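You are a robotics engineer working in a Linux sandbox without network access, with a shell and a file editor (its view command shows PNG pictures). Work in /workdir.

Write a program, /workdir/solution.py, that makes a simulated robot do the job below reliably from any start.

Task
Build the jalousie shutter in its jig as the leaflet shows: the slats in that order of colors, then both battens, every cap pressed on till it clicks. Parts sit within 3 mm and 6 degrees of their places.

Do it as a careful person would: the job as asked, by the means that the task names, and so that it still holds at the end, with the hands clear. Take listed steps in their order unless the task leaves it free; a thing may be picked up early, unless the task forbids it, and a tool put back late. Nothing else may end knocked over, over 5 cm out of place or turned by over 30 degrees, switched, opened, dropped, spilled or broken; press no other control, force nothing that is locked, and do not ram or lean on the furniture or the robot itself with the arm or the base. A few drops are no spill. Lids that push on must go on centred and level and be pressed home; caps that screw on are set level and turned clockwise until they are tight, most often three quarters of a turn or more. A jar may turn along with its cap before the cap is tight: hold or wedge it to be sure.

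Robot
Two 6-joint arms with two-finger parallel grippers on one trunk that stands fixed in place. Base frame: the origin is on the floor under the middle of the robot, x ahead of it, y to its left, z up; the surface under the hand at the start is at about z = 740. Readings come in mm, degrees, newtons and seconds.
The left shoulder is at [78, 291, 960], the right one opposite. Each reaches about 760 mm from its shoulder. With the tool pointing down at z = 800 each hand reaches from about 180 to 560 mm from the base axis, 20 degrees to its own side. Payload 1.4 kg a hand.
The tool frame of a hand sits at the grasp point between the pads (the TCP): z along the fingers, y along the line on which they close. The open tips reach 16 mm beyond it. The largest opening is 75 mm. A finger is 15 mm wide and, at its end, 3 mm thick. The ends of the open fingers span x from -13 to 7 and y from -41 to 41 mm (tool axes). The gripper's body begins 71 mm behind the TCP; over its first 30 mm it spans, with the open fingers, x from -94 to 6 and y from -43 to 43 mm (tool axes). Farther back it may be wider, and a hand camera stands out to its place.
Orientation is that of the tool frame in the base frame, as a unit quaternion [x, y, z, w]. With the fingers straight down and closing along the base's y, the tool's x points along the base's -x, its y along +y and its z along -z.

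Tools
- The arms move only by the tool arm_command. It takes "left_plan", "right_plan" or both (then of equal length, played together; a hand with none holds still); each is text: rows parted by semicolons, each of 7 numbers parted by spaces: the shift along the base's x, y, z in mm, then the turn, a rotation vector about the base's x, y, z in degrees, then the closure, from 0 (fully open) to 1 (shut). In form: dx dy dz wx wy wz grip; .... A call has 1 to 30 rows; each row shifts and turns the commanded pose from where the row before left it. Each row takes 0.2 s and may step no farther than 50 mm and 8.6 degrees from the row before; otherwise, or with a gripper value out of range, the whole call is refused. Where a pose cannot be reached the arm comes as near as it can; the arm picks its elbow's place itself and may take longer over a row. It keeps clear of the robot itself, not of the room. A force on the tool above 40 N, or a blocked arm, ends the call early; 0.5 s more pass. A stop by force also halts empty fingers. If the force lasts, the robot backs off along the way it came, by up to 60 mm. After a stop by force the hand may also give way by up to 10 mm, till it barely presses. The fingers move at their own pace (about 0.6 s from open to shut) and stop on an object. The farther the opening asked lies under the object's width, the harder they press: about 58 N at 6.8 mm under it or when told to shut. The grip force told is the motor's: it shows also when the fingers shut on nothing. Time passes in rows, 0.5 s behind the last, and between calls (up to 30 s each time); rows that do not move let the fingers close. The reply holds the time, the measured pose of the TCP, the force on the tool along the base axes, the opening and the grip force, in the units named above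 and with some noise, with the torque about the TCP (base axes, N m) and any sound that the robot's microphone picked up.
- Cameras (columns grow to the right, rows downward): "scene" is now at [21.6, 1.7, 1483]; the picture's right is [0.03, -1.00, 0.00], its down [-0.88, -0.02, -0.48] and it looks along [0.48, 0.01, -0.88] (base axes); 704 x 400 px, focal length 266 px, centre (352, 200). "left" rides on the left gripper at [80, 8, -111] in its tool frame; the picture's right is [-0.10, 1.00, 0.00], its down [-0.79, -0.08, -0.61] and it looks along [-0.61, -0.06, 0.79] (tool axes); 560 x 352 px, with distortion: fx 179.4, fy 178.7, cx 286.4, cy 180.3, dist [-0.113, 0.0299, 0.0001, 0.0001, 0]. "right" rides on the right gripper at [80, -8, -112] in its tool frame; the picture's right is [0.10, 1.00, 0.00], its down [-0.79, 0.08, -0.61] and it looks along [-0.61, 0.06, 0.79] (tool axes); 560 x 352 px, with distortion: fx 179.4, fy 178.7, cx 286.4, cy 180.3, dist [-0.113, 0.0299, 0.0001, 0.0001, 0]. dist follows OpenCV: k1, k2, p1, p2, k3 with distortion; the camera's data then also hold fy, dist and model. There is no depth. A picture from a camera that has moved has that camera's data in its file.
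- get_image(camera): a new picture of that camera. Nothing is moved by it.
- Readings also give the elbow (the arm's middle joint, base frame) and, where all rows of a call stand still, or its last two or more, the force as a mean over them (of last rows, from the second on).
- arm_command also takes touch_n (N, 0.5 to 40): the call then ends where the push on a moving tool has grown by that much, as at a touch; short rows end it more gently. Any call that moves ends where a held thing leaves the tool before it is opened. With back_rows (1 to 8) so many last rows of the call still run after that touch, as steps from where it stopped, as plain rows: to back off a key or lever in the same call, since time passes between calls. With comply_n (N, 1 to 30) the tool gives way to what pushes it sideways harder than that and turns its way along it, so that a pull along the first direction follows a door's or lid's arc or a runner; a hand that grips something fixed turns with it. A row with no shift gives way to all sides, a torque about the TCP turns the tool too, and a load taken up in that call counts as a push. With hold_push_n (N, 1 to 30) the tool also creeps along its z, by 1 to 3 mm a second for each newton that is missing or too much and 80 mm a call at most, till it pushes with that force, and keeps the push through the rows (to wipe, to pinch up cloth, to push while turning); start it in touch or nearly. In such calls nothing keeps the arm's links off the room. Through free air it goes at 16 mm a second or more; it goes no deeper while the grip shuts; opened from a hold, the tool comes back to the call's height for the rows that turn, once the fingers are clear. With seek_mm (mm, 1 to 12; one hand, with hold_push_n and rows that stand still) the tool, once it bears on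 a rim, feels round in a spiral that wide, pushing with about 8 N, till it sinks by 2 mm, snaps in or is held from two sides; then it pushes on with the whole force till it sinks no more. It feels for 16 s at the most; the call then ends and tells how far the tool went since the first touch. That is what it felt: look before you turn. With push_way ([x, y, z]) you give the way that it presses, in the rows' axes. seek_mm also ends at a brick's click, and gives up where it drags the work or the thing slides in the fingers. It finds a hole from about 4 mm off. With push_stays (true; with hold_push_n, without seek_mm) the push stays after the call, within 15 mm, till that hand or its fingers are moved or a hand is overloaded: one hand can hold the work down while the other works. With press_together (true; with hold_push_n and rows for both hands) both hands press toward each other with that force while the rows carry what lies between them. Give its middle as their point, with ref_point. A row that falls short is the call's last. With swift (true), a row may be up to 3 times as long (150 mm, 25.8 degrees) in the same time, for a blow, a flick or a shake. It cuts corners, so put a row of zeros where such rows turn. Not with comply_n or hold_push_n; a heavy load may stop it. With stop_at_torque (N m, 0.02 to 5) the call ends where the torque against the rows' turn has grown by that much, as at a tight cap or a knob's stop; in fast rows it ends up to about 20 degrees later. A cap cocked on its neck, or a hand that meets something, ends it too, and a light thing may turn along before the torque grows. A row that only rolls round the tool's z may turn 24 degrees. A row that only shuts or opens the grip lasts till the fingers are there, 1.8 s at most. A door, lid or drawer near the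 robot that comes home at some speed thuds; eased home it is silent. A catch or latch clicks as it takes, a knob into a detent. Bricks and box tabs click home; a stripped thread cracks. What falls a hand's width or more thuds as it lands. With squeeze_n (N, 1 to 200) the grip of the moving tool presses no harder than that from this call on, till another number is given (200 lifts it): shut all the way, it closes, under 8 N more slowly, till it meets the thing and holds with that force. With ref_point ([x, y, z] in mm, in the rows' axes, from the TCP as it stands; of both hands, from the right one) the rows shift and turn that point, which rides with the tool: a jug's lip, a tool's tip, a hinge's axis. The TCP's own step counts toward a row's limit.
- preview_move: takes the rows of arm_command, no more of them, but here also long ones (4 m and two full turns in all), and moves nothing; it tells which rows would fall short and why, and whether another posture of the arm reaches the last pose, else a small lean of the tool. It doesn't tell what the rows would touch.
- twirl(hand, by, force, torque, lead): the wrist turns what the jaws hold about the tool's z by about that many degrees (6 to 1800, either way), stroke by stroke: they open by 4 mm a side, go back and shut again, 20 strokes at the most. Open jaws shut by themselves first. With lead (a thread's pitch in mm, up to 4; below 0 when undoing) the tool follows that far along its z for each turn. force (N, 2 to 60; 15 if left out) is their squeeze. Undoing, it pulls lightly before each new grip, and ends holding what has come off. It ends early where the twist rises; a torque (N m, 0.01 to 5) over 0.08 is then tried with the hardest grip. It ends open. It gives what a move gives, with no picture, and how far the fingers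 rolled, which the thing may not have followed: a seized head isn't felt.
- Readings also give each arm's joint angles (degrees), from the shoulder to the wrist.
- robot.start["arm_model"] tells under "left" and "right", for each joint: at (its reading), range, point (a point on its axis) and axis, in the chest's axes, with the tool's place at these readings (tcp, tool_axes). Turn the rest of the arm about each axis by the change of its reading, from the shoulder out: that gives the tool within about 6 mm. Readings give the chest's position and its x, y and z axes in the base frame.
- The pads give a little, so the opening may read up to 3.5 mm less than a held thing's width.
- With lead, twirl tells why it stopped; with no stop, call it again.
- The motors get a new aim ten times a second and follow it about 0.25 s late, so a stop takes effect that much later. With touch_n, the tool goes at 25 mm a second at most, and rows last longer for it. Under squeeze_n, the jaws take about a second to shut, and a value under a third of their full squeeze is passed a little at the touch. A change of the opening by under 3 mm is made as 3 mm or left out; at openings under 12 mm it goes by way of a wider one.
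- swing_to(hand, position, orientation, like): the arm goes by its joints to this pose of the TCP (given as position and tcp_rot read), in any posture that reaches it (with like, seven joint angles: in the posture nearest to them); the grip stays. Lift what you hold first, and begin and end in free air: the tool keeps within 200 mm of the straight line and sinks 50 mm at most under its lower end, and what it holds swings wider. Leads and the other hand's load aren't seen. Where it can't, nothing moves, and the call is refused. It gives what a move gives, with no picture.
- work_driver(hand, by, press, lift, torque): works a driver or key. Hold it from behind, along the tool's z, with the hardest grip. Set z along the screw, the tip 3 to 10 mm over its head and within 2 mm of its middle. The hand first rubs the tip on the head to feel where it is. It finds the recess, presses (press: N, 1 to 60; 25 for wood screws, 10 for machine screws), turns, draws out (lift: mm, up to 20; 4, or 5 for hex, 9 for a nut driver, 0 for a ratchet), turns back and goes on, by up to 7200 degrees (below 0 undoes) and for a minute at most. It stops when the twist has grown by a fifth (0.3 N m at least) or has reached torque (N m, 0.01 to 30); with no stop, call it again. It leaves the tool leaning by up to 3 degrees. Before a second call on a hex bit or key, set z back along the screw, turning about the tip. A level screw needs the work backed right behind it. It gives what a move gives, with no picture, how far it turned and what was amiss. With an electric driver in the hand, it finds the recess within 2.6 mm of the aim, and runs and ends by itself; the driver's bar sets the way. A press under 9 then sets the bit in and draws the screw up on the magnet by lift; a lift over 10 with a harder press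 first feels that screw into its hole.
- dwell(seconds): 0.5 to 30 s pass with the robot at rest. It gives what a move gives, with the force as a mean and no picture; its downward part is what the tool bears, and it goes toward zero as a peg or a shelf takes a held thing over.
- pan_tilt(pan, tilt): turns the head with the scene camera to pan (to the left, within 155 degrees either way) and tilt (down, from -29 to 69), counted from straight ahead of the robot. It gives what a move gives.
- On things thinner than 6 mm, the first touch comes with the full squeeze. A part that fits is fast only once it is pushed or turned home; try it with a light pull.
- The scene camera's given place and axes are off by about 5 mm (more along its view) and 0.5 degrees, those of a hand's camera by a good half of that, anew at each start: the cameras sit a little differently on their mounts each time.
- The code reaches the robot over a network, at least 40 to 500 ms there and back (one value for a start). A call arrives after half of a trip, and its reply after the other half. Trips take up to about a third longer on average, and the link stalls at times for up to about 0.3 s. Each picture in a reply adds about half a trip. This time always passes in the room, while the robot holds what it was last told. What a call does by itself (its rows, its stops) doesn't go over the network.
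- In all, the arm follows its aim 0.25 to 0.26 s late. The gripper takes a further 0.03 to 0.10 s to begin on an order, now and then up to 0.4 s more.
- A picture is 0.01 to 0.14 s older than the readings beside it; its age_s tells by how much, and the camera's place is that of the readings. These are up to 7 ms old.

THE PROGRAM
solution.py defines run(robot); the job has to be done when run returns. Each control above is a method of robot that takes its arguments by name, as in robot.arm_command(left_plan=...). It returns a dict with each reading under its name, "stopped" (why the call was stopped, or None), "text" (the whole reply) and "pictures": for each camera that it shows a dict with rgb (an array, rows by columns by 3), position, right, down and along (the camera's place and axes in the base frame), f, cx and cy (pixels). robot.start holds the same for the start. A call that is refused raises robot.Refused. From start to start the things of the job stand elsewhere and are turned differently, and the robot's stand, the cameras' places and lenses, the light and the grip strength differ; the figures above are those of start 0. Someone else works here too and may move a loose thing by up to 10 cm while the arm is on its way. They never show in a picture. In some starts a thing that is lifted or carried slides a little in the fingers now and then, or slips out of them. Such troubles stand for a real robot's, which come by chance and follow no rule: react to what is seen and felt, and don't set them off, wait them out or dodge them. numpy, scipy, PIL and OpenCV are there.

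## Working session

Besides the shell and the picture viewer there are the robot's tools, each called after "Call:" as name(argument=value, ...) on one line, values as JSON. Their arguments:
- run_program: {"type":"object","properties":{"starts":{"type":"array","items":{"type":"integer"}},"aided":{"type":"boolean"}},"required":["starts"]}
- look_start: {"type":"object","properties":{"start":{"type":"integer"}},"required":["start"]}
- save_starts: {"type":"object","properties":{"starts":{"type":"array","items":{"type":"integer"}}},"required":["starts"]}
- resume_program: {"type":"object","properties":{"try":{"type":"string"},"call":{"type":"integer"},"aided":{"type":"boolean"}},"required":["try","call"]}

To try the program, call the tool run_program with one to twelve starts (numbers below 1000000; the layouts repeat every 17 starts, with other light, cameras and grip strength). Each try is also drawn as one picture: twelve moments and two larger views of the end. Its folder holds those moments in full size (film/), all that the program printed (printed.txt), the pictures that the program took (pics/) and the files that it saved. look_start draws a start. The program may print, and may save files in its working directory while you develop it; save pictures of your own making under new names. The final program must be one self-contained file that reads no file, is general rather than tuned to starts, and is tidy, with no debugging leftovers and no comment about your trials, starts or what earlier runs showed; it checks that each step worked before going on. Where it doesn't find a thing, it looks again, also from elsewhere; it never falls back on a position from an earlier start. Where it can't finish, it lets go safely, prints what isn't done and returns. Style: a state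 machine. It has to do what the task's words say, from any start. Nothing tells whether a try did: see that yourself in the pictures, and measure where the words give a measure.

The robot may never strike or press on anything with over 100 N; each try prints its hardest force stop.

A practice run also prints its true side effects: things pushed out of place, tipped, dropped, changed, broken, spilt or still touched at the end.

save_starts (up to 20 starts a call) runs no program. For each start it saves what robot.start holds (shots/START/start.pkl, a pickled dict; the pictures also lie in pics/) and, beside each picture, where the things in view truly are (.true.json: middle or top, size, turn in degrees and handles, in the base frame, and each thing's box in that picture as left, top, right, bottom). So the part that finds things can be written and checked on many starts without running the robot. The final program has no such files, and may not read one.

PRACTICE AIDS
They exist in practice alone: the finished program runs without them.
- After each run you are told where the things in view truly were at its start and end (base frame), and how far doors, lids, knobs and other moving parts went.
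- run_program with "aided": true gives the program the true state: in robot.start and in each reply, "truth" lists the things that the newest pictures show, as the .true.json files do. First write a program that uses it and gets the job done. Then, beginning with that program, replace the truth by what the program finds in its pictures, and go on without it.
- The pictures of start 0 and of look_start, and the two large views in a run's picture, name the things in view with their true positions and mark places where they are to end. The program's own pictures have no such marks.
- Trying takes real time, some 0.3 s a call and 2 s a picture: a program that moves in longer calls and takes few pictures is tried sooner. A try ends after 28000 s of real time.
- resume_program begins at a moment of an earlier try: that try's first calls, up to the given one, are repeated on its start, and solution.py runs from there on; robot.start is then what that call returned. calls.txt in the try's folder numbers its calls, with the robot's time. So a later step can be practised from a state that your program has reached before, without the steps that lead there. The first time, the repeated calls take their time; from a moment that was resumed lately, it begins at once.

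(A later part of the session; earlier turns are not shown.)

```bash
cd /workdir; cat src/c_kin.py
```

```text
# ---------------------------------------------------------------- the arm's shape

UPPER_ARM, FOREARM, WRIST_LINK, ELBOW_BEND = 264.0, 252.24, 74.0, 13.76
TOOL_OFFSET = np.array([44.0, 0.0, 166.3])
JOINT_RANGE = np.array([[-148, 78], [-88, 118], [0, 160], [-88, 88], [10, 170], [-118, 118]], float)
STRAIGHTEST_ELBOW, LONGEST_SPAN = 20.0, 515.0
FULL_OPENING = 75.0


def shoulder(side):
    return np.array([60.0, -300.0 * side, 960.0])


def chain(side, joints):
    """The poses of the six joints and of the tool; `side` is 1 for the right arm and -1 for the left."""
    q = np.moveaxis(joints, -1, 0)
    steps = [shift(*shoulder(side)) @ turn(Z, side * q[0]),
             shift(20.0) @ turn(Y, q[1]),
             shift(z=UPPER_ARM) @ turn(Y, q[2] - ELBOW_BEND),
             shift(z=FOREARM) @ turn(Y, q[3] + ELBOW_BEND - 90),
             shift(WRIST_LINK) @ turn(Z, side * (90 - q[4])),
             turn(X, side * q[5]),
             turn(Y, 90.0) @ shift(*TOOL_OFFSET)]
    return np.stack(list(itertools.accumulate(steps, np.matmul)), -3)


def joint_axes(side, frames):
    return np.stack([frames[..., k, :3, axis] * sign for k, (axis, sign) in
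                     enumerate([(Z, side), (Y, 1), (Y, 1), (Y, 1), (Z, -side), (X, side)])], -2)


def jacobian(side, joints):
    """The tool's shift and turn for a degree of each joint."""
    frames = chain(side, joints)
    axes = joint_axes(side, frames)
    shifts = np.cross(axes, frames[..., 6:, :3, 3] - frames[..., :6, :3, 3]) * np.radians(1)
    return np.swapaxes(np.concatenate([shifts, axes], -1), -1, -2)


def solve_joints(side, pose):
    """The joint angles for a pose of the tool, and the distance from shoulder to wrist."""
    wrist = pose[..., :3, 3] - pose[..., :3, :3] @ TOOL_OFFSET - shoulder(side)
    yaw = np.degrees(np.arctan2(wrist[..., Y], wrist[..., X]))
    hand = turn(Z, -yaw) @ pose @ turn(Y, -90.0)
    pitch = np.arctan2(-hand[..., Z, X], hand[..., X, X])
    out = np.hypot(wrist[..., X], wrist[..., Y]) - WRIST_LINK * np.cos(pitch) - 20.0
    up = wrist[..., Z] + WRIST_LINK * np.sin(pitch)
    span = np.hypot(out, up)
    bend = np.arccos(np.clip((span ** 2 - UPPER_ARM ** 2 - FOREARM ** 2) / (2 * UPPER_ARM * FOREARM), -1, 1))
    lift = np.degrees(np.arctan2(out, up) - np.arctan2(FOREARM * np.sin(bend), UPPER_ARM + FOREARM * np.cos(bend)))
    elbow = np.degrees(bend) + ELBOW_BEND
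    swivel = np.degrees(np.arcsin(np.clip(hand[..., Y, X], -1, 1)))
    roll = np.degrees(np.arctan2(-hand[..., Y, Z], hand[..., Y, Y]))
    return np.stack([side * yaw, lift, elbow, np.degrees(pitch) - lift - elbow + 90,
                     90 - side * swivel, side * roll], -1), span


def gravity_load(side, joints):
    """Roughly the torque, in N m, that the arm's own weight puts on each joint."""
    frames = chain(side, joints)
    places = frames[..., :3, 3]
    centres = np.stack([(places[..., 1, :] + places[..., 2, :]) / 2, (places[..., 2, :] + places[..., 3, :]) / 2,
                        places[..., 4, :], carry(frames[..., 6, :, :], np.array([[-35.0, 0, -100]]))[..., 0, :]], -2)
    weights = np.array([15.0, 10.0, 7.0, 8.0]) * (np.array([1, 2, 3, 5]) >= np.arange(6)[:, None])
    levers = weights @ centres - weights.sum(1)[:, None] * places[..., :6, :]
    return (np.cross(levers, (0, 0, -0.001)) * joint_axes(side, frames)).sum(-1)


def finger(side):
    """The tip, the shank and the root of a shut finger, in the tool's axes."""
    end, waist = grid((-3, 6), (0, 3.5 * side), (16,)), grid((-20, 6), (0, 6.5 * side), (-6,))
    root = grid((-62, 6), (side, 26 * side), (-58,))
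    return [Solid(np.vstack([end, waist])), Solid(np.vstack([waist, root])), box((-90, 6), (0, 26 * side), (-71, -58))]


def skin(solids, spacings, margins):
    """Rows of a point on these solids and the distance that it has to keep from things."""
    clouds = [solid.skin(spacing) for solid, spacing in zip(solids, spacings)]
    return np.vstack([np.c_[cloud, np.full(len(cloud), margin)] for cloud, margin in zip(clouds, margins)])


MOUNTS = {side: shift(80.0, -7.9 * side, -111.5) @ turn(Z, 90 - 5.6 * side) @ turn(X, -37.75) for side in (1, -1)}
FINGERS = {side: finger(side) for side in (1, -1)}
PALM = [box((-94, 6), (-45, 45), (-101, -63)), lathe([(33, -101), (33, -195)], x=-44.0, facets=8)]
CAMERA = {side: [Solid(carry(MOUNTS[side], grid((-11, 11), (-11, 11), (-22, 0)))),
                 Solid(np.vstack([centre + grid(*[(-4, 4)] * 3) for centre in ((-15, 0, -140), (84, -8 * side, -126))]))]
          for side in (1, -1)}
LINKS = {1: box((-40, 40), (-40, 40), (-30, UPPER_ARM + 30)), 2: box((-60, 35), (-38, 38), (-30, FOREARM + 25)),
         3: box((-30, WRIST_LINK + 30), (-38, 38), (-35, 60))}
ROUND_WRIST = box((-55, WRIST_LINK + 55), (-63, 63), (-60, 85))
FINGER_SKIN = skin(FINGERS[1], (7, 16, 35), (0.0, 1.5, 5.0))
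PALM_SKIN = {side: skin(PALM + CAMERA[side], (35, 40, 14, 20), (6.0, 10.0, 1.5, 3.0)) for side in (1, -1)}
LINK_SKIN = {joint: skin([solid], (55,), (10.0,)) for joint, solid in LINKS.items()}


class Jaws(Thing):
    """The outline of the wide open gripper, as the camera on it sees it."""

    def __init__(self, side):
        super().__init__([], np.eye(4), 'black')
        jaw = np.array([((6.5, 40.35, 11.6), (6.5, 42.5, -0.55), (0, -1, 0)),
                        ((6.5, 43.45, -9.3), (6.5, 50.15, -25.7), (0, -1, 0)),
                        ((-12.9, 37.15, 5.3), (-35.1, 38.35, -19.4), (0, 1, 0))])
        palm = np.array([((5.7, 9, -63.6), (5.7, 24, -63.6), (0, 0, -1)), ((5.7, -3, -71.4), (5.7, -13, -71.3), (0, 0, -1))])
        lines = np.vstack([jaw, jaw * (1, -1, 1), palm * (1, -side, 1)])
        self.marks = np.array([(point, unit(b - a), inward) for a, b, inward in lines for point in np.linspace(a, b, 10)])

    def edges(self, eye):
        return self.marks


# ---------------------------------------------------------------- the arm's errors

class Calibration:
    """A Kalman filter for where the links truly are, given what the motors read."""
    BASE, OFFSET, SAG, PLAY, TOOL, PASSING = range(6)
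    SPREAD = np.array([(10, 10, 3, 0.4, 0.6, 0.8), (1.5,) * 6, (0.001, 0.05, 0.05, 0.5, 0.5, 0.5), (0.06,) * 6,
                       (2, 2, 2, 0.6, 0.6, 0.6), (0.15, 0.06, 0.06, 0.12, 0.1, 0.1)])

    def __init__(self, side):
        self.side, self.mount = side, MOUNTS[side]
        self.state = np.zeros((6, 6))
        self.state[self.PLAY] = 0.15, 0.07, 0.03, 0.05, 0.08, 0.05
        self.covariance = np.diag(self.SPREAD.ravel() ** 2)

    def error(self, joints, sense):
        """By how much the links differ from the motors, which last turned in the given sense."""
        state = self.state
        return (state[self.OFFSET] + state[self.SAG] * gravity_load(self.side, joints)
                - state[self.PLAY] * sense + state[self.PASSING])

    def ends(self):
        """The corrections at the arm's base and at its tool."""
        middle = shift(550.0, 0.0, TABLE)
        return moved(middle, self.state[self.BASE]) @ inverse(middle), moved(np.eye(4), self.state[self.TOOL])

    def frames(self, angles):
        base, tool = self.ends()
        frames = base @ chain(self.side, angles)
        frames[..., 6, :, :] = frames[..., 6, :, :] @ tool
        return frames

    def solve(self, poses):
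        """The links' angles for poses of the tool, and how many degrees or mm these leave to the limits."""
        base, tool = self.ends()
        angles, span = solve_joints(self.side, inverse(base) @ poses @ inverse(tool))
        joints = angles - self.state[self.OFFSET]
        slack = np.minimum(joints - JOINT_RANGE[:, 0], JOINT_RANGE[:, 1] - joints).min(-1)
        return angles, np.minimum(slack, LONGEST_SPAN - span)

    def camera(self, joints, sense):
        return self.frames(joints + self.error(joints, sense))[6] @ self.mount

    def slopes(self, joints, sense):
        """How the camera's pose changes with each number of the state."""
        state, camera, columns = self.state, self.camera(joints, sense), []
        for change in np.eye(36).reshape(36, 6, 6) * 0.01:
            self.state = state + change
            columns.append(difference(camera, self.camera(joints, sense)) * 100)
        self.state = state
        return np.array(columns).T

    def travel(self, degrees):
        """Lets the errors that pass with each move fade."""
        keep = np.ones((6, 6))
        keep[self.PASSING] = np.exp(-(degrees + degrees.mean()) / 12)
        self.state = self.state * keep
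        keep = keep.ravel()
        self.covariance = self.covariance * np.outer(keep, keep) + np.diag(self.SPREAD.ravel() ** 2 * (1 - keep ** 2))

    def doubt(self, joints, sense):
        slopes = self.slopes(joints, sense)
        return slopes @ self.covariance @ slopes.T

    def learn(self, joints, sense, fit):
        start, prior = self.state, inverse(self.covariance)
        for _ in range(2):
            slopes = self.slopes(joints, sense)
            miss = difference(self.camera(joints, sense), fit.pose) + slopes @ (self.state - start).ravel()
            self.covariance = inverse(prior + slopes.T @ fit.information @ slopes)
            self.state = start + (self.covariance @ slopes.T @ (fit.information @ miss + fit.pull)).reshape(6, 6)

    def find_mount(self, lens, pictures):
        """Finds where the camera sits on the hand; in the brightest of several pictures only the gripper is dark."""
        view = View(lens, MOUNTS[self.side], [], np.max(pictures, 0))
        fit = best_fit(view, [(view, Jaws(self.side))], [], spread(view, (3, 3, 3, 0.3, 0.3, 0.3)), 0.93, 20)
        if fit.share < 0.7:
            raise Trouble('the fingers are not seen clearly')
        self.mount = view.pose


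# ---------------------------------------------------------------- moving an arm

class Trouble(Exception):
    """A step did not work out."""


class Link:
    """The robot, its latest readings, and whether it has heard something click."""

    def __init__(self, robot):
        self.robot, self.readings, self.clicked = robot, robot.start, False

    def ask(self, control, **arguments):
        try:
            reply = getattr(self.robot, control)(**arguments)
        except self.robot.Refused as refusal:
            raise Trouble(f'{control} was refused: {refusal}') from refusal
        self.clicked |= bool(re.search('heard:.*(snap|click)', reply['text']))
        return reply

    def call(self, control, **arguments):
        self.readings = self.ask(control, **arguments)
        return self.readings

    def picture(self, camera):
        return self.ask('get_image', camera=camera)['pictures'][camera]


class Arm:
    """Leads the links along paths, making up for the joints' friction, play and softness."""
    STIFFNESS = np.radians([400.0, 400.0, 400.0, 18.0, 18.0, 18.0])

    def __init__(self, link, name):
        self.link, self.name, self.side = link, name, 1 if name == 'right' else -1
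        self.calibration, self.lens = Calibration(self.side), Lens(link.readings['pictures'][name])
        self.friction, self.bias, self.sense = np.array([0.12, 0.42, 0.35, 0.8, 0.55, 0.52]), np.zeros(6), np.ones(6)
        self.opening, self.part, self.grip, self.width = FULL_OPENING, None, None, 0.0
        self.order = self.joints = self.aim = self.turning_point = self.haven = self.adrift = None
        self.restart()

    def reading(self, name):
        return np.array(self.link.readings[f'{self.name}_{name}'])

    def read_pose(self):
        pose = shift(*self.reading('position'))
        pose[:3, :3] = Rotation.from_quat(self.reading('tcp_rot')).as_matrix()
        return pose

    def restart(self):
        """Goes on from the measured pose, where the robot's own aim is not known."""
        self.order, self.adrift = self.read_pose(), True
        self.joints = solve_joints(self.side, self.order)[0]
        self.aim = self.turning_point = self.angles()
        self.carry_part()

    def take_aim(self):
        """Tells the robot its aim outright; later rows then count from a known pose."""
        place, quaternion = self.order[:3, 3].tolist(), Rotation.from_matrix(self.order[:3, :3]).as_quat().tolist()
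        self.adrift = False
        if self.link.call('swing_to', hand=self.name, position=place, orientation=quaternion)['stopped']:
            self.restart()

    def angles(self):
        return self.joints + self.calibration.error(self.joints, self.sense)

    def tool(self):
        return self.calibration.frames(self.angles())[6]

    def lag(self, way):
        """How far the tool has stayed behind its aim."""
        return (self.calibration.frames(self.aim)[6] - self.tool())[:3, 3] @ way

    def holds(self):
        return self.part is not None and self.reading('grip_width') > self.width - 5

    def learn(self, fit):
        """Corrects the calibration by a fit of the camera's pose."""
        before = self.angles()
        self.calibration.learn(self.joints, self.sense, fit)
        change = self.angles() - before
        self.aim, self.turning_point = self.aim + change, self.turning_point + change
        self.carry_part()

    def hand(self, tool, opening):
        fingers = [Thing(FINGERS[side], tool @ shift(y=side * opening / 2)) for side in (1, -1)]
        return fingers + [Thing(PALM, tool), Thing(CAMERA[self.side], tool)]

    def body(self, angles=None, opening=None):
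        """The arm as things: two fingers, the palm, the camera, the links, and the room that the wrist claims."""
        frames = self.calibration.frames(self.angles() if angles is None else angles)
        return (self.hand(frames[6], self.reading('grip_width') if opening is None else opening)
                + [Thing([solid], frames[joint]) for joint, solid in (LINKS | {3: ROUND_WRIST}).items()])

    def skin(self, tools, openings):
        """Points on the hand at each of these poses and openings, and the distance that each has to keep."""
        jaw = FINGER_SKIN[:, :3] + np.multiply.outer(openings, (0, 0.5, 0))[..., None, :]
        palm = PALM_SKIN[self.side]
        points = [carry(tools, jaw), carry(tools, jaw * (1, -1, 1)), carry(tools, palm[:, :3])]
        return np.concatenate(points, -2), np.r_[FINGER_SKIN[:, 3], FINGER_SKIN[:, 3], palm[:, 3]]

    def send(self, orders):
        """Plays poses in the robot's own reckoning, which counts in tenths."""
        rows = []
        for order in orders:
            length, angle = gap(self.order, order)
            for pieces in range(int(max(length / 48, angle / 8.3)) + 1, 0, -1):
                step = (difference(self.order, order) / pieces).round(1)
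                rows.append(' '.join(f'{value:.1f}' for value in step) + f' {1 - self.opening / FULL_OPENING:.2f}')
                self.order = moved(self.order, step)
        for first in range(0, len(rows), 30):
            reply = self.link.call('arm_command', **{f'{self.name}_plan': ';'.join(rows[first:first + 30])})
            if reply['stopped'] or 'out of reach' in reply['text']:
                self.restart()
                raise Trouble(reply['stopped'] or f'the {self.name} arm has fallen short')
        self.joints = solve_joints(self.side, self.read_pose())[0]
        self.carry_part()
        if self.part and not self.holds():
            raise Trouble('the part has left the fingers')

    def carry_part(self):
        if self.part:
            self.part.pose = self.tool() @ inverse(self.grip)

    def follow(self, path, rest=2, push=(0.0, 0.0, 0.0)):
        """Leads the links through a path of angles, a row for each, bearing down with `push` newtons."""
        orders = []
        for angles in path:
            ahead = (angles - self.turning_point) * self.sense
            self.sense = np.where(ahead < -0.08, -self.sense, self.sense)
            self.turning_point = np.where((ahead > 0) | (ahead < -0.08), angles, self.turning_point)
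            self.calibration.travel(np.abs(angles - self.aim))
            self.aim, joints = angles, angles - self.calibration.error(angles, self.sense)
            load = jacobian(self.side, angles)[:3].T @ push / np.radians(1000) / self.STIFFNESS
            order = joints + self.friction * self.sense + self.bias + load
            order[2] = max(order[2], STRAIGHTEST_ELBOW)
            orders.append(chain(self.side, order)[6])
        self.send(orders + orders[-1:] * rest)

    def steps(self, start, goal, pace):
        """Angles that lead straight to the goal, at about `pace` mm a row."""
        tools = self.calibration.frames(np.linspace(start, goal, 6))[:, 6]
        shifts, turns = gap(tools[:-1], tools[1:])
        count = int(max(shifts.max(), turns.max() * 5.5) * 5 / pace) + 1
        return list(np.linspace(start, goal, count + 1)[1:])

    def sweep_through(self, waypoints):
        """Moves briskly through waypoints in free air and eases into the last, its haven for close work."""
        if self.adrift:
            self.take_aim()
        path, self.haven = [self.aim], None
        for waypoint in waypoints:
            path += self.steps(path[-1], waypoint, 36)
        self.follow(path[1:-1] + [path[-1] + (path[-2] - path[-1]) * share for share in (0.4, 0.15, 0.05, 0)], rest=3)
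        self.haven = self.calibration.frames(self.aim)[6]

    def line(self, pose, pace):
        """Moves the tool on a straight line, at `pace` mm a row."""
        start = self.calibration.frames(self.aim)[6]
        step = difference(start, pose)
        count = int(max(norm(step[:3]), norm(step[3:]) * 3) / pace) + 1
        angles, slack = self.calibration.solve(np.array([moved(start, step * (k + 1) / count) for k in range(count)]))
        if slack.min() < -1:
            raise Trouble(f'the {self.name} arm cannot follow a line')
        self.follow(angles)

    def settle(self, pose, way, tolerance=1.2):
        """Comes slowly to a pose along a way, so that every joint's friction and play are taken up."""
        for attempt in range(5):
            (back, goal), slack = self.calibration.solve(np.array([shift(*-6 * way) @ pose, pose]))
            if slack.min() < -1:
                raise Trouble(f'the {self.name} arm cannot reach its pose')
            lead = np.where(np.abs(goal - back) > 0.1, goal - back, 0.1 * self.sense)
            back = goal - np.sign(lead) * np.maximum(np.abs(lead), 0.35)
            self.follow(self.steps(self.aim, back, 8) + list(np.linspace(back, goal, 5)), rest=1)
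            lag = np.clip(self.aim - self.angles(), -1.5, 1.5) * (0.7 if attempt == 0 else 0.45)
            self.bias, self.friction = self.bias + 0.85 * lag, np.clip(self.friction + 0.15 * lag * self.sense, 0.03, 2)
            miss = difference(pose, self.tool())
            if max(norm(np.cross(miss[:3], way)), abs(miss[:3] @ way) / 2, norm(miss[3:]) * 1.3) < tolerance:
                return
        if norm(miss[:3]) > tolerance + 5:
            self.bias = np.zeros(6)
            self.restart()
            raise Trouble(f'the {self.name} arm does not come to its pose')

    def set_jaws(self, opening):
        self.opening = float(np.clip(opening, 0, FULL_OPENING))
        self.send([self.order] * 4)
        return float(self.reading('grip_width'))

    def snap(self):
        """Takes a picture; its camera's data tell where the motors have come to rest."""
        picture = self.link.picture(self.name)
        self.joints = solve_joints(self.side, camera_pose(picture) @ inverse(MOUNTS[self.side]))[0]
        return picture['rgb']
```

```bash
cd /workdir; cat src/z_dev.py; cat build.py; cat tmp/ed.py
```

```text
# ================================================================ DEV ONLY
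import pickle, time, os, sys, traceback
np.set_printoptions(suppress=True, linewidth=220, precision=2)
DEV = dict(calls=0, log=None, n=0, job=None, t0=time.time(), truth={}, t=0.0)
def dlog(*a):
    if DEV['log'] is None: DEV['log'] = open('dev.txt', 'w')
    print('[%d %.0fs/%.0fs]' % (DEV['calls'], DEV['t'], time.time() - DEV['t0']), *a, file=DEV['log'], flush=True)
def _overlay(view, edge_list, text, k=2):
    im = cv2.resize(np.clip(view.rgb, 0, 255).astype(np.uint8)[..., ::-1], None, fx=k, fy=k, interpolation=cv2.INTER_CUBIC)
    im = np.ascontiguousarray(im)
    for e in edge_list:
        for p, o, t in zip(e.pixels, e.offsets / e.tolerances * .7, e.trust):
            c = tuple(int(round(v * 16)) for v in (p + .5) * k - .5)
            cv2.circle(im, c, 20, (0, 255, 0) if t > 0.25 and abs(o) < 0.8 else (255, 0, 255), -1, cv2.LINE_AA, 4)
    if im.shape[1] != 704 * k: im = np.ascontiguousarray(im[::-1, ::-1])
    cv2.putText(im, text, (4, 18), 0, .6, (0, 255, 255), 1)
    return im
_best_fit = best_fit
def best_fit(mover, pairs, things, covariance, enough, tries):
    start = mover.pose
    fit = _best_fit(mover, pairs, things, covariance, enough, tries)
    DEV['n'] += 1
    kind = type(pairs[0][1]).__name__
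    d = difference(start, fit.pose)
    each = [(int(((np.abs(e.offsets) < 1.15 * e.tolerances) & (e.trust > .25)).sum()), len(e.points)) for e in fit.edges if len(e.points)]
    text = 'f%03d %s n=%d share=%.2f merit=%.2f' % (DEV['n'], kind, fit.count, fit.share, fit.merit)
    dlog('   ', text, each, 'moved', d, 'sd', np.sqrt(np.diag(fit.covariance)))
    os.makedirs('ov', exist_ok=True)
    saved = [(v, v.rgb, v.hue, v.saturation, v.shades) for v in dict.fromkeys(v for v, _ in pairs)]
    for v, *_ in saved: v.rgb, v.hue, v.saturation, v.shades = None, None, None, {}
    with open('ov/f%03d.pkl' % DEV['n'], 'wb') as f: _Pickler(f).dump((mover, start, pairs, things, covariance, DEV.get('last_truth')))
    for v, *rest in saved: v.rgb, v.hue, v.saturation, v.shades = rest
    views = list(dict.fromkeys(v for v, _ in pairs))
    cv2.imwrite('ov/f%03d.jpg' % DEV['n'], np.vstack([_overlay(v, [e for e in fit.edges if e.view is v], text) for v in views]), [1, 88])
    return fit
_call, _picture = Link.call, Link.picture
def _note_truth(r):
    for t in r.get('truth') or []:
        DEV['truth'].setdefault(t['name'], {})[tuple(t['centre'])] = (DEV['calls'], t)
def call(self, control, **kw):
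    DEV['calls'] += 1
    try: r = _call(self, control, **kw)
    except Trouble as e:
        dlog('REFUSED', control, kw, e); raise
    DEV['t'] = r['t']
    known = ('t:', 'left_', 'right_', 'chest', 'head', 'left joints', 'right joints')
    extra = [l for l in r['text'].split('\n') if not l.startswith(known)]
    side = 'left' if 'left_plan' in kw or kw.get('hand') == 'left' else 'right'
    rows = kw.get(side + '_plan', '').count(';') + 1
    dlog('      call', control, side, rows, {k: v for k, v in kw.items() if 'plan' not in k and k not in ('position', 'orientation', 'hand')} or '', 'F', r[side + '_force'], 'w', r[side + '_grip_width'], r['stopped'] or '', extra or '')
    return r
def picture(self, camera):
    DEV['calls'] += 1
    r = self.ask('get_image', camera=camera)
    DEV['last_truth'] = r.get('truth')
    dlog('      picture', camera)
    DEV.setdefault('pics', {})[r['pictures'][camera]['rgb'][::16, ::16].tobytes()] = (DEV['calls'], camera)
    return r['pictures'][camera]
Link.call, Link.picture = call, picture
_view_init = View.__init__
def view_init(self, lens, pose, parts, rgb=None):
    _view_init(self, lens, pose, parts, rgb)
    if rgb is not None: self.source = DEV.get('pics', {}).get(rgb[::16, ::16].tobytes())
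View.__init__ = view_init
_send = Arm.send
def send(self, orders, **k):
    before = self.joints
    r = _send(self, orders, **k)
    with open('moves.pkl', 'ab') as f:
        pickle.dump(dict(call=DEV['calls'], name=self.name, state=DEV['job'].state.__name__, orders=solve_joints(self.side, np.array(orders))[0], before=before, joints=self.joints, sense=self.sense, held=self.part is not None, read=self.reading('joint angles'), force=self.reading('force')), f)
    return r
Arm.send = send
_settle = Arm.settle
def settle(self, pose, *a, **k):
    r = _settle(self, pose, *a, **k)
    dlog('    settled', self.name, difference(pose, self.tool()), 'q', self.joints.round())
    return r
Arm.settle = settle
_line = Arm.line
def line(self, pose, *a, **k):
    r = _line(self, pose, *a, **k)
    dlog('    line end', self.name, difference(pose, self.tool()))
    return r
Arm.line = line
_locate = Crew.locate
def locate(self, part, views, *a):
    r = _locate(self, part, views, *a)
    job = DEV['job']
    rel = part.place() - self.bench.frame.place()
    msg = ''
    T = DEV.get('last_truth') or []
    F = DEV.setdefault('F', None)
    for t in T:
        if t['name'] == 'shutter frame' and F is None: F = DEV['F'] = np.r_[t['centre'][:2], TABLE]
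    key = {Slat: 'slat', Batten: 'batten', Cap: 'cap'}[type(part)]
    c = [np.array(t['centre']) - F for t in T if t['name'].endswith(key)] if F is not None else []
    if c:
        rel = carry(inverse(self.bench.frame.pose), part.place()[None])[0]
        msg = 'truth err %s' % (rel - min(c, key=lambda p: norm(p - rel))).round(1)
    if job.target is not None and job.state.__name__ in ('present', 'insert', 'check', 'press', 'align', 'push_home'):
        msg += ' in berth axes %s' % difference(np.eye(4), inverse(job.berth.home) @ part.pose @ inverse(job.target) @ job.berth.home)
    dlog('    locate', r, rel.round(1), msg)
    return r
Crew.locate = locate
_find_attitude = find_attitude
def find_attitude(cap, views, things):
    DEV['n'] += 1
    saved = [(v, v.rgb, v.hue, v.saturation, v.shades) for v in views]
    for v, *_ in saved: v.rgb, v.hue, v.saturation, v.shades = None, None, None, {}
    with open('ov/f%03d.pkl' % DEV['n'], 'wb') as f: _Pickler(f).dump((cap, cap.pose, [(v, cap) for v in views], things, None, DEV.get('last_truth')))
    for v, *rest in saved: v.rgb, v.hue, v.saturation, v.shades = rest
    s = _find_attitude(cap, views, things)
    cv2.imwrite('ov/f%03d.jpg' % DEV['n'], np.vstack([_overlay(v, [Edges(v, cap, things).search(1.5)], '') for v in views]), [1, 88])
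    dlog('    f%03d attitude' % DEV['n'], cap.pose[:3, Z], np.array(s), [t['centre'] for t in DEV.get('last_truth') or [] if t['name'].endswith('cap') and norm(t['centre'] - cap.place()) < 30])
class _Pickler(pickle.Pickler):
    def persistent_id(self, obj):
        if obj is DEV['robot']: return ('robot',)
        if isinstance(obj, type) and globals().get(obj.__name__) is obj and obj.__module__ == Job.__module__: return ('class', obj.__name__)
class _Unpickler(pickle.Unpickler):
    def persistent_load(self, key):
        return DEV['robot'] if key[0] == 'robot' else globals()[key[1]]
_step = Job.step
def step(self):
    name = self.state.__name__
    os.makedirs('ck', exist_ok=True)
    try:
        with open('ck/%d.pkl' % DEV['calls'], 'wb') as f: _Pickler(f).dump((self, DEV['n'], DEV.get('F')))
    except Exception as e: dlog('no checkpoint', e)
    dlog('STATE', name, getattr(self.berth, 'name', ''), getattr(self.arm, 'name', ''))
    if STOP and eval(STOP): self.state = None; return
    state = self.state
    def guarded():
        try: return state()
        except (ValueError, cv2.error): dlog(traceback.format_exc()); raise
    guarded.__name__ = name; self.state = guarded
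    _step(self)
    if name in ('check', 'inspect'): dlog('   verdict', self.state.__name__)
    if name in ('choose', 'examine') and self.state in (self.pick, self.examine):
        P = self.grip.poses[0]
        dlog('   chose', self.arm.name, self.part.place().round(), 'pad', carry(P, PAD[None])[0].round(), 'z', P[:3, 2], 'cost', self.grip.costs)
    if name in ('survey', 'find_bench', 'rake', 'search') and self.crew.bench:
        dlog('   stock', ' '.join('%s%s' % (p.colour[:2], carry(inverse(self.crew.bench.frame.pose), p.place()[None])[0].round().astype(int).tolist()) for p in self.crew.bench.loose))
    if name == 'calibrate':
        for arm in self.crew.arms: dlog('   calibration', arm.name, 'mount', difference(MOUNTS[arm.side], arm.calibration.mount), '\n', arm.calibration.state)
Job.step = step
_print = print
def print(*a, **k):
    if 'file' in k: return _print(*a, **k)
    seen = DEV.setdefault('said', {}); seen[a] = seen.get(a, 0) + 1
    if (seen[a] < 3 and 'leaflet shows' not in str(a[0])): _print(*a, **k)
    if 'file' not in k: dlog('PRINT', *a)
def run(robot):
    DEV['robot'] = robot
    if RESUME:
        with open(RESUME, 'rb') as f: job, DEV['n'], DEV['F'] = _Unpickler(f).load()
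        DEV['calls'] = int(os.path.basename(RESUME)[:-4])
        if PATCH: exec(PATCH)
    else: job = Job(robot)
    DEV['job'] = job
    try: job.run()
    except Exception:
        dlog(traceback.format_exc()); _print(traceback.format_exc()[-700:])
    _print('real %.0f s, robot %.0f s, calls %d' % (time.time() - DEV['t0'], DEV['t'], DEV['calls']))
import sys,glob
args=dict(a.split('=',1) for a in sys.argv[1:] if '=' in a)
src=''.join(open(f).read() for f in sorted(glob.glob('/workdir/src/[a-h]_*.py')))
if 'final' not in sys.argv:
    src+='\nRESUME, STOP, PATCH = %r, %r, %r\n'%(args.get('resume') and '/workdir/runs/'+args['resume'],args.get('stop'),args.get('patch'))+open('/workdir/src/z_dev.py').read()
    if 'extra' in args: src+=open(args['extra']).read()
compile(src,'solution.py','exec')
open('/workdir/solution.py','w').write(src); print(len(src.split('\n')),'lines')
def sub(f,a,b):
    f='/workdir/src/'+f; s=open(f).read(); assert s.count(a)==1,(f,s.count(a),a); open(f,'w').write(s.replace(a,b))
def between(f,a,b,new):
    f='/workdir/src/'+f; s=open(f).read(); assert s.count(a)==1,(f,s.count(a),a); i=s.index(a); j=s.index(b,i+1) if b else len(s); open(f,'w').write(s[:i]+new+s[j:])
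```

```bash
cd /workdir; cat tmp/x6.py; sed -n 1,150p src/e_plan.py
```

```text
def trials(job):
    DEV['job'] = job
    crew, arm, berth = job.crew, job.arm, job.berth
    rng = np.random.default_rng(3)
    def truth_z():
        crew.link.picture(arm.name)
        c = [np.array(t['centre']) for t in DEV['last_truth'] or [] if t['name'].endswith('cap')]
        p = min(c, key=lambda p: norm(p - arm.part.place()), default=np.zeros(3))
        return p - DEV['F'] - carry(inverse(crew.bench.frame.pose), berth.home[None, :3, 3])[0]
    for k, r in enumerate([0, 1.2, 1.2, 1.2, 1.8, 1.8, 1.8, 1.8, 2.4, 2.4, 1.5, 1.5, 0, 0]):
        try:
            job.entries = 0
            job.align()
            off = turn(Z, 137.5 * k)[:3, X] * r
            aimed = shift(*off) @ job.target
            if r: arm.settle(berth.short_of(aimed, berth.entry + 3) @ arm.grip, berth.way, 0.7)
            centre = berth.short_of(aimed, 3.0) @ arm.grip
            arm.line(centre, 1.0)
            out = ['%.1f' % arm.lag(berth.way), str(truth_z()), 'F%.0f' % arm.reading('force')[2]]
            for radius in (1.0, 1.8, 2.6, 3.4):
                if arm.lag(berth.way) < 2.2: break
                circle = turn(Z, np.arange(0, 397, 36))[:, :3, X] * radius
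                arm.follow(arm.calibration.solve(shift(*np.vstack([circle, (0, 0, 0)]).T) @ centre)[0])
                out += ['| %.1f' % arm.lag(berth.way), '%.0f' % truth_z()[2]]
            _print(k, off[:2].round(1), *out, crew.link.clicked or '')
            arm.line(berth.short_of(aimed, berth.entry + 9) @ arm.grip, 2.0)
            if crew.link.clicked: break
        except Trouble as e:
            _print(k, 'trouble', e); break
    job.state = None


# ---------------------------------------------------------------- grips and berths

PAD, TIP = np.array([2.0, 0.0, 12.0]), np.array([[-3.0, 0.0, 16.0], [6.0, 0.0, 16.0]])
UPRIGHT = np.array([0.0, 0.0, -1.0])
GAPE, LET_GO = 14.0, 7.0


class Grips:
    """Poses of the tool in a part's axes, the widths that they close on, and how awkward they are."""

    def __init__(self, poses, widths, costs):
        self.poses = np.reshape(poses, (-1, 4, 4))
        self.widths, self.costs = (np.broadcast_to(values, len(self.poses)) for values in (widths, costs))

    def __getitem__(self, which):
        return Grips(self.poses[which], self.widths[which], self.costs[which])

    def __add__(self, other):
        return Grips(np.r_[self.poses, other.poses], np.r_[self.widths, other.widths], np.r_[self.costs, other.costs])

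    def __len__(self):
        return len(self.poses)

    def plus(self, costs):
        """Those grips that are still possible with these further costs."""
        return Grips(self.poses, self.widths, self.costs + costs)[np.isfinite(costs)]

    def shortlist(self, count, chance):
        return self[np.argsort(self.costs + chance.exponential(0.6, len(self)))[:count]]

    def under(self, symmetries):
        count = len(symmetries)
        return Grips(symmetries @ self.poses[:, None], self.widths.repeat(count), self.costs.repeat(count))


def pinch(offset, lean, floor):
    """Grips from above that close along y at x = offset, lean toward x, and reach down to z = floor."""
    leaning = turn(Y, -lean) @ DOWN
    lowest = carry(leaning, TIP - PAD)[..., Z].min(-1)
    return shift(offset, 0.0, floor - lowest) @ leaning @ shift(*-PAD)


def slat_grips():
    """By the faces, or by the long edges when it lies flat."""
    offset, lean = grid(np.arange(-48, 49, 12), np.arange(-20, 56, 5)).T
    costs = (offset / 45) ** 2 + ((lean - 20) / 40) ** 2
    return (Grips(pinch(offset, lean, SLAT_HALF[Z] - 15), 2 * SLAT_HALF[Y], costs)
            + Grips(turn(X, -90.0) @ pinch(offset, lean, 1 - SLAT_HALF[Y]), 2 * SLAT_HALF[Z], costs + 1)[::3])


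def batten_grips():
    """Across the width; rolled so that the pads bear on two opposite edges; or by the faces at a corner."""
    offset, lean, roll = grid(np.arange(-140, 141, 20), np.arange(-24, 65, 8), (0, -15, 15, -21, 21)).T
    cos, sin = np.cos(np.radians(roll)), np.abs(np.sin(np.radians(roll)))
    bite = np.where(roll == 0, BATTEN_HALF[Z] - 1, np.abs(BATTEN_HALF[Y] * sin - BATTEN_HALF[Z] * cos) + 5)
    costs = (offset / 80) ** 2 + ((lean - 15) / 45) ** 2 + (roll / 11) ** 2
    across = Grips(turn(X, roll) @ pinch(offset, lean, -bite), 2 * (BATTEN_HALF[Y] * cos + BATTEN_HALF[Z] * sin), costs)
    heading, flip = grid(np.arange(10, 91, 8), (0, 180)).T
    corner = shift(BATTEN_HALF[X] - 13, 13 - BATTEN_HALF[Y]) @ turn(Z, heading) @ turn(X, -90.0) @ turn(Z, flip)
    return across + Grips(corner @ shift(*-PAD), 2 * BATTEN_HALF[Z], 3.0)


def cap_grips():
    """Low down on its wall; for a long reach also a little higher."""
    lean, far = np.r_[-50:45:5, 45:58:1.25], np.r_[50:61:1.25]
    return (Grips(pinch(0.0, lean, 3.5 - CAP_HEIGHT / 2), 2 * CAP_RADIUS, ((lean - 15) / 30) ** 2)
            + Grips(pinch(0.0, far, 6.0 - CAP_HEIGHT / 2), 2 * CAP_RADIUS, ((far - 15) / 30) ** 2 + 2.5))


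def postures():
    """Poses of the hand at every heading and lean, with the edge of its fingertips at the origin."""
    heading, lean = grid(np.arange(0, 360, 15), np.arange(-45, 61, 7.5)).T
    return Grips(turn(Z, heading) @ turn(Y, -lean) @ DOWN @ shift(*-TIP[(lean >= 0) * 1].T), 0.0, (lean / 30) ** 2)


HALF_TURNS = np.array([np.eye(4)] + [turn(axis, 180.0) for axis in (Z, X, Y)])
GRIPS = {Slat: slat_grips(), Batten: batten_grips(), Cap: cap_grips()}
ALL_ROUND = Grips(turn(Y, np.arange(0.0, 360.0, 7.5)) @ shift(*-PAD), 2 * CAP_RADIUS, 0.0)
POSTURES = postures()
PART_SKIN = {kind: kind.SOLID.skin(14) for kind in GRIPS}
SYMMETRIES = {Slat: HALF_TURNS, Batten: HALF_TURNS, Cap: turn(Z, np.arange(0.0, 360.0, 5.0))}


class Berth:
    """Where a part belongs. It goes in along its z and meets the frame `entry` mm before it is home.

    `stops` lists how far from home its going in is checked, and `releases` how far from home it may be let go.
    `targets` are the poses that will do; a cap may come tilted, since it rights itself.
    """

    def __init__(self, name, kind, colour, home, entry=0.0, stops=(), releases=(0,), tilts=(0, -7, 7)):
        self.name, self.kind, self.colour, self.home, self.way = name, kind, colour, home, -home[:3, Z]
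        self.entry, self.stops, self.releases = entry, stops, releases
        self.targets, self.costs = home @ HALF_TURNS, np.zeros(len(HALF_TURNS))
        if kind is Cap:
            heading, tilt = grid(np.arange(0, 360, 6 if entry else 12), tilts).T
            raised = 0.0 if entry else CAP_RADIUS * np.abs(np.sin(np.radians(tilt)))
            self.targets = home @ shift(z=raised - CAP_HEIGHT / 2) @ turn(Z, heading) @ turn(Y, tilt) @ shift(*-MOUTH[0])
            self.costs = np.abs(tilt) / 3.5

    def short_of(self, pose, length):
        return shift(*-length * self.way) @ pose

    def offsets(self, pose, wanted):
        """By how much the corners of a part's leading end are off where they should be."""
        depths = carry(wanted, self.kind.SOLID.corners) @ self.way
        leading = MOUTH if self.kind is Cap else self.kind.SOLID.corners[depths > depths.max() - 1]
        return carry(pose, leading) - carry(wanted, leading)

    def aside(self, pose, wanted):
        return norm(np.cross(self.offsets(pose, wanted), self.way)).max()

    def behind(self, pose, wanted):
        return -(self.offsets(pose, wanted) @ self.way).min()


def berths(frame, order):
    """The leaflet's steps: the slats from the right, the far and the near batten, and the caps."""
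    result = [Berth(f'slat {number + 1}', Slat, colour, frame.pose @ shift(0.0, y + 14.8, 25.9) @ turn(X, GROOVE_SLANT),
                    52.0, (43, 36), (4, 8, 12, 17, 23)) for number, (y, colour) in enumerate(zip(GROOVES, order))]
    result += [Berth(f'the {name} batten', Batten, 'green', frame.pose @ shift(x, 0.0, FRAME_TOP + BATTEN_HALF[Z])
                     @ turn(Z, 90.0), PIN_TOP - FRAME_TOP, (8,), (2, 5, 8, 10, 12))
               for name, x in (('far', PINS[0, X]), ('near', PINS[-1, X]))]
    height = FRAME_TOP + 2 * BATTEN_HALF[Z]
    return result + [Berth(f'cap {number + 1}', Cap, 'brass', frame.pose @ shift(x, y, height + CAP_HEIGHT / 2),
                           PIN_TOP - height) for number, (x, y) in enumerate(PINS)]


# ---------------------------------------------------------------- planning

PARKED = np.array([-45.0, 2.0, 98.0, 65.0, 90.0, 0.0])
STAND_OFF = 40.0
SWAP_COST, RELAY_COST, LAST_RESORT = 2.0, 3.0, 40.0
WITHDRAWAL, RUN_UP, RAKED_TO = 28.0, 16.0, (660.0, 675.0, 690.0)


def strain(spare, least, weight=18.0):
    """The cost of working with this much to spare; a little less than the least is a last resort."""
    return np.select([spare > least, spare > least - 1.5], [weight / (np.maximum(spare, 0) + 2), LAST_RESORT], np.inf)


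def off_trunk(points):
    """How far a cloud of points keeps from the trunk and the shoulders."""
    return np.maximum(points[..., X] - 172.0, np.abs(points[..., Y]) - 400.0).min(-1)


class Planner:
    """Chooses grips, hand-overs, viewpoints and routes that the arms can reach and that touch nothing.
```

```bash
cd /workdir; cat tmp/t61.py; OMP_NUM_THREADS=1 python3 tmp/t61.py 027; cat lg.sh ev.sh
```

```text
import re,sys,glob,numpy as np
np.set_printoptions(precision=1,suppress=True,floatmode='fixed')
rows=[]
for d in sorted(sum((glob.glob(f'/workdir/runs/{r}*') for r in sys.argv[1:]),[])):
    L=[re.sub(r' +',' ',l).replace('[ ','[') for l in open(d+'/dev.txt')]
    est=err=st=None; after=False
    for i,l in enumerate(L):
        m=re.search(r'locate True .*truth err \[(.*?)\] in berth axes \[(.*?)\]',l)
        if m: err=np.array(m[1].split(),float); est=np.array(m[2].split(),float); after=False
        m=re.search(r'settled \w+ \[(.*?)\] q \[(.*?)\]',l)
        if m: st=np.array(m[1].split(),float); after=True; q=m[2]
        if 'STATE press' in l and est is not None:
            k=next((x for x in L[i+1:i+5] if 'line end' in x),None)
            if not k: continue
            end=np.array(k.split('[')[-1].strip(']\n').split(),float)
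            F=re.search(r'F \[(.*?)\]',L[i+1])[1]
            pre=(st[:2] if after else est[:2])
            rows.append((end[2],d[14:],l.split()[4:6],after,pre,pre-err[:2],end[:2],F))
for r in sorted(rows,key=lambda r:-r[0]): print('%.1f'%r[0],r[1][4:],r[2][0],r[2][1][0],'S' if r[3] else 'M','pre',r[4],'true',r[5],'end',r[6],'F',r[7])
7.3 start106 cap 1 S pre [ 0.3 -0.4] true [ 1.4 -1.1] end [ 2.0 -3.8] F -16.8, 6.7, 7.6
6.2 start105 cap 3 M pre [-0.4 -0.0] true [-0.5 -0.0] end [0.2 1.0] F -4.9, -6.0, 11.3
6.2 start108 cap 1 S pre [-0.1 -0.4] true [-0.7 -0.0] end [0.7 0.5] F -1.0, -0.8, 11.1
6.2 start102 cap 1 S pre [-1.0  0.5] true [-1.8 -0.0] end [0.2 0.3] F 1.8, 0.7, 10.1
6.0 start102 cap 1 M pre [0.1 0.2] true [-0.5 -0.0] end [ 1.7 -0.4] F -1.3, -1.1, 11.5
5.8 start106 cap 2 M pre [ 0.2 -0.2] true [0.5 0.0] end [0.3 0.1] F 1.8, -1.7, 10.1
5.5 start106 cap 1 M pre [-0.4 -0.4] true [ 1.5 -1.0] end [ 1.1 -0.3] F -16.8, 8.5, 9.8
5.4 start107 cap 2 S pre [-1.0  0.1] true [-0.9 -0.3] end [ 0.6 -1.0] F -9.3, 3.1, 8.9
5.3 start106 cap 1 S pre [-0.2  0.1] true [-0.8  0.2] end [ 1.6 -0.6] F -4.4, 1.5, 10.2
5.1 start107 cap 3 M pre [ 0.1 -0.2] true [ 0.5 -0.0] end [-0.1  0.6] F 0.8, -2.9, 13.7
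4.4 start104 cap 4 M pre [-0.1 -0.0] true [1.5 1.0] end [0.8 2.2] F -4.4, -1.1, 12.2
2.3 start107 cap 4 M pre [0.5 0.2] true [-0.5  0.0] end [1.1 0.1] F -5.3, -3.8, 5.4
2.1 start104 cap 2 M pre [-0.5  0.2] true [0.5 1.0] end [-0.1 -0.3] F -13.8, 3.0, 2.2
2.0 start102 cap 1 S pre [ 0.6 -1.2] true [ 0.6 -0.5] end [0.3 0.9] F -2.8, -1.2, 6.5
1.9 start109 cap 2 S pre [-0.3 -0.1] true [-0.8  0.2] end [1.0 0.2] F -4.7, -3.4, 3.2
1.9 start109 cap 3 S pre [0.4 0.3] true [0.4 0.3] end [-0.1  0.4] F -6.7, -1.2, 7.7
1.9 start105 cap 4 S pre [-0.4 -0.2] true [-1.5 -0.6] end [0.5 0.5] F -1.1, -2.1, 4.4
1.8 start102 cap 4 M pre [ 0.0 -0.6] true [ 0.5 -1.0] end [-0.4  1.2] F -0.8, -0.5, 6.0
1.8 start109 cap 1 M pre [ 0.4 -0.1] true [ 0.5 -0.0] end [0.6 0.7] F 0.1, -0.2, 5.7
1.8 start106 cap 4 S pre [-0.3 -0.2] true [-1.3 -1.3] end [0.7 0.1] F 1.4, 1.0, 2.1
1.8 start102 cap 2 M pre [ 0.2 -0.5] true [0.5 0.0] end [-0.5 -0.4] F 1.8, 0.2, 5.0
1.7 start103 cap 2 S pre [0.4 0.1] true [ 0.0 -0.1] end [ 0.2 -0.5] F -1.2, 0.0, 6.3
1.6 start103 cap 3 S pre [-0.2 -0.0] true [-0.5 -0.3] end [-0.0 -0.1] F 5.0, 4.2, 7.1
1.6 start106 cap 3 S pre [0.4 0.2] true [ 0.5 -0.2] end [ 0.4 -0.4] F -0.9, -0.7, 6.3
1.5 start104 cap 3 S pre [-0.1 -0.1] true [0.7 0.7] end [ 0.8 -0.2] F 5.6, 3.3, 5.7
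1.5 start105 cap 1 M pre [-0.5  0.2] true [-1.5 -0.0] end [ 0.5 -0.3] F -3.1, 1.4, 2.8
1.5 start102 cap 3 S pre [0.1 0.1] true [-0.0 -0.2] end [ 0.7 -0.2] F 2.9, 1.5, 5.6
1.4 start107 cap 1 M pre [ 0.5 -0.1] true [0.5 0.0] end [0.3 0.4] F -3.3, -1.7, 4.8
1.4 start108 cap 2 M pre [ 0.4 -0.5] true [ 0.5 -1.0] end [ 0.4 -0.3] F -0.5, 0.4, 4.7
1.3 start103 cap 1 M pre [ 0.1 -0.1] true [-0.5  0.0] end [0.7 0.3] F -6.2, 1.7, 4.6
1.3 start106 cap 1 S pre [0.2 0.3] true [0.3 0.5] end [ 0.3 -0.5] F -16.1, 6.3, 3.8
1.3 start105 cap 2 S pre [0.3 0.2] true [-0.6  0.4] end [0.6 0.3] F 4.2, -2.4, 4.8
1.2 start106 cap 2 S pre [0.3 0.1] true [0.1 0.3] end [ 0.6 -0.3] F -8.5, 0.0, 4.1
1.1 start105 cap 3 M pre [-0.6 -0.1] true [-0.5  0.0] end [ 0.4 -0.4] F -9.1, 5.5, 4.7
1.1 start109 cap 4 S pre [-0.4  0.1] true [-1.4 -0.2] end [-0.2  1.1] F 0.6, -0.1, 4.9
1.0 start108 cap 3 M pre [-0.3  0.4] true [-0.5 -0.0] end [ 0.7 -0.1] F 1.3, 0.8, 6.3
0.8 start103 cap 4 S pre [-0.2  0.5] true [-0.3  0.0] end [0.1 0.3] F 0.0, -0.1, 4.0
0.7 start104 cap 1 S pre [-0.4  0.1] true [0.0 1.5] end [ 0.4 -0.2] F 5.5, 1.9, 5.7
0.7 start108 cap 4 M pre [ 0.1 -0.2] true [0.5 0.0] end [-0.4 -0.6] F -7.9, 3.4, 3.4
#!/bin/bash
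# lg.sh RUN [from-call] [to-call]
grep -v "call arm_command.*w [0-9.]*  *$" runs/$1/dev.txt | grep -v "  picture" | awk -v a=${2:-0} -v b=${3:-99999} '{n=substr($1,2)+0; if(substr($1,1,1)!="["||(n>=a&&n<=b))print}' | sed 's/  */ /g; s/\[ /[/g' | cut -c1-200
#!/bin/bash
# ev.sh RUN pattern before after : log around the prints that match
./lg.sh $1 | grep -v " Frame n\|stops so far" | sed 's/ sd .*//; s/ [0-9]*s\/[0-9]*s\]/]/' | grep -v "STATE recover" | grep -m ${5:-1} -B ${3:-8} -A ${4:-3} "PRINT $2" | cut -c1-170
```

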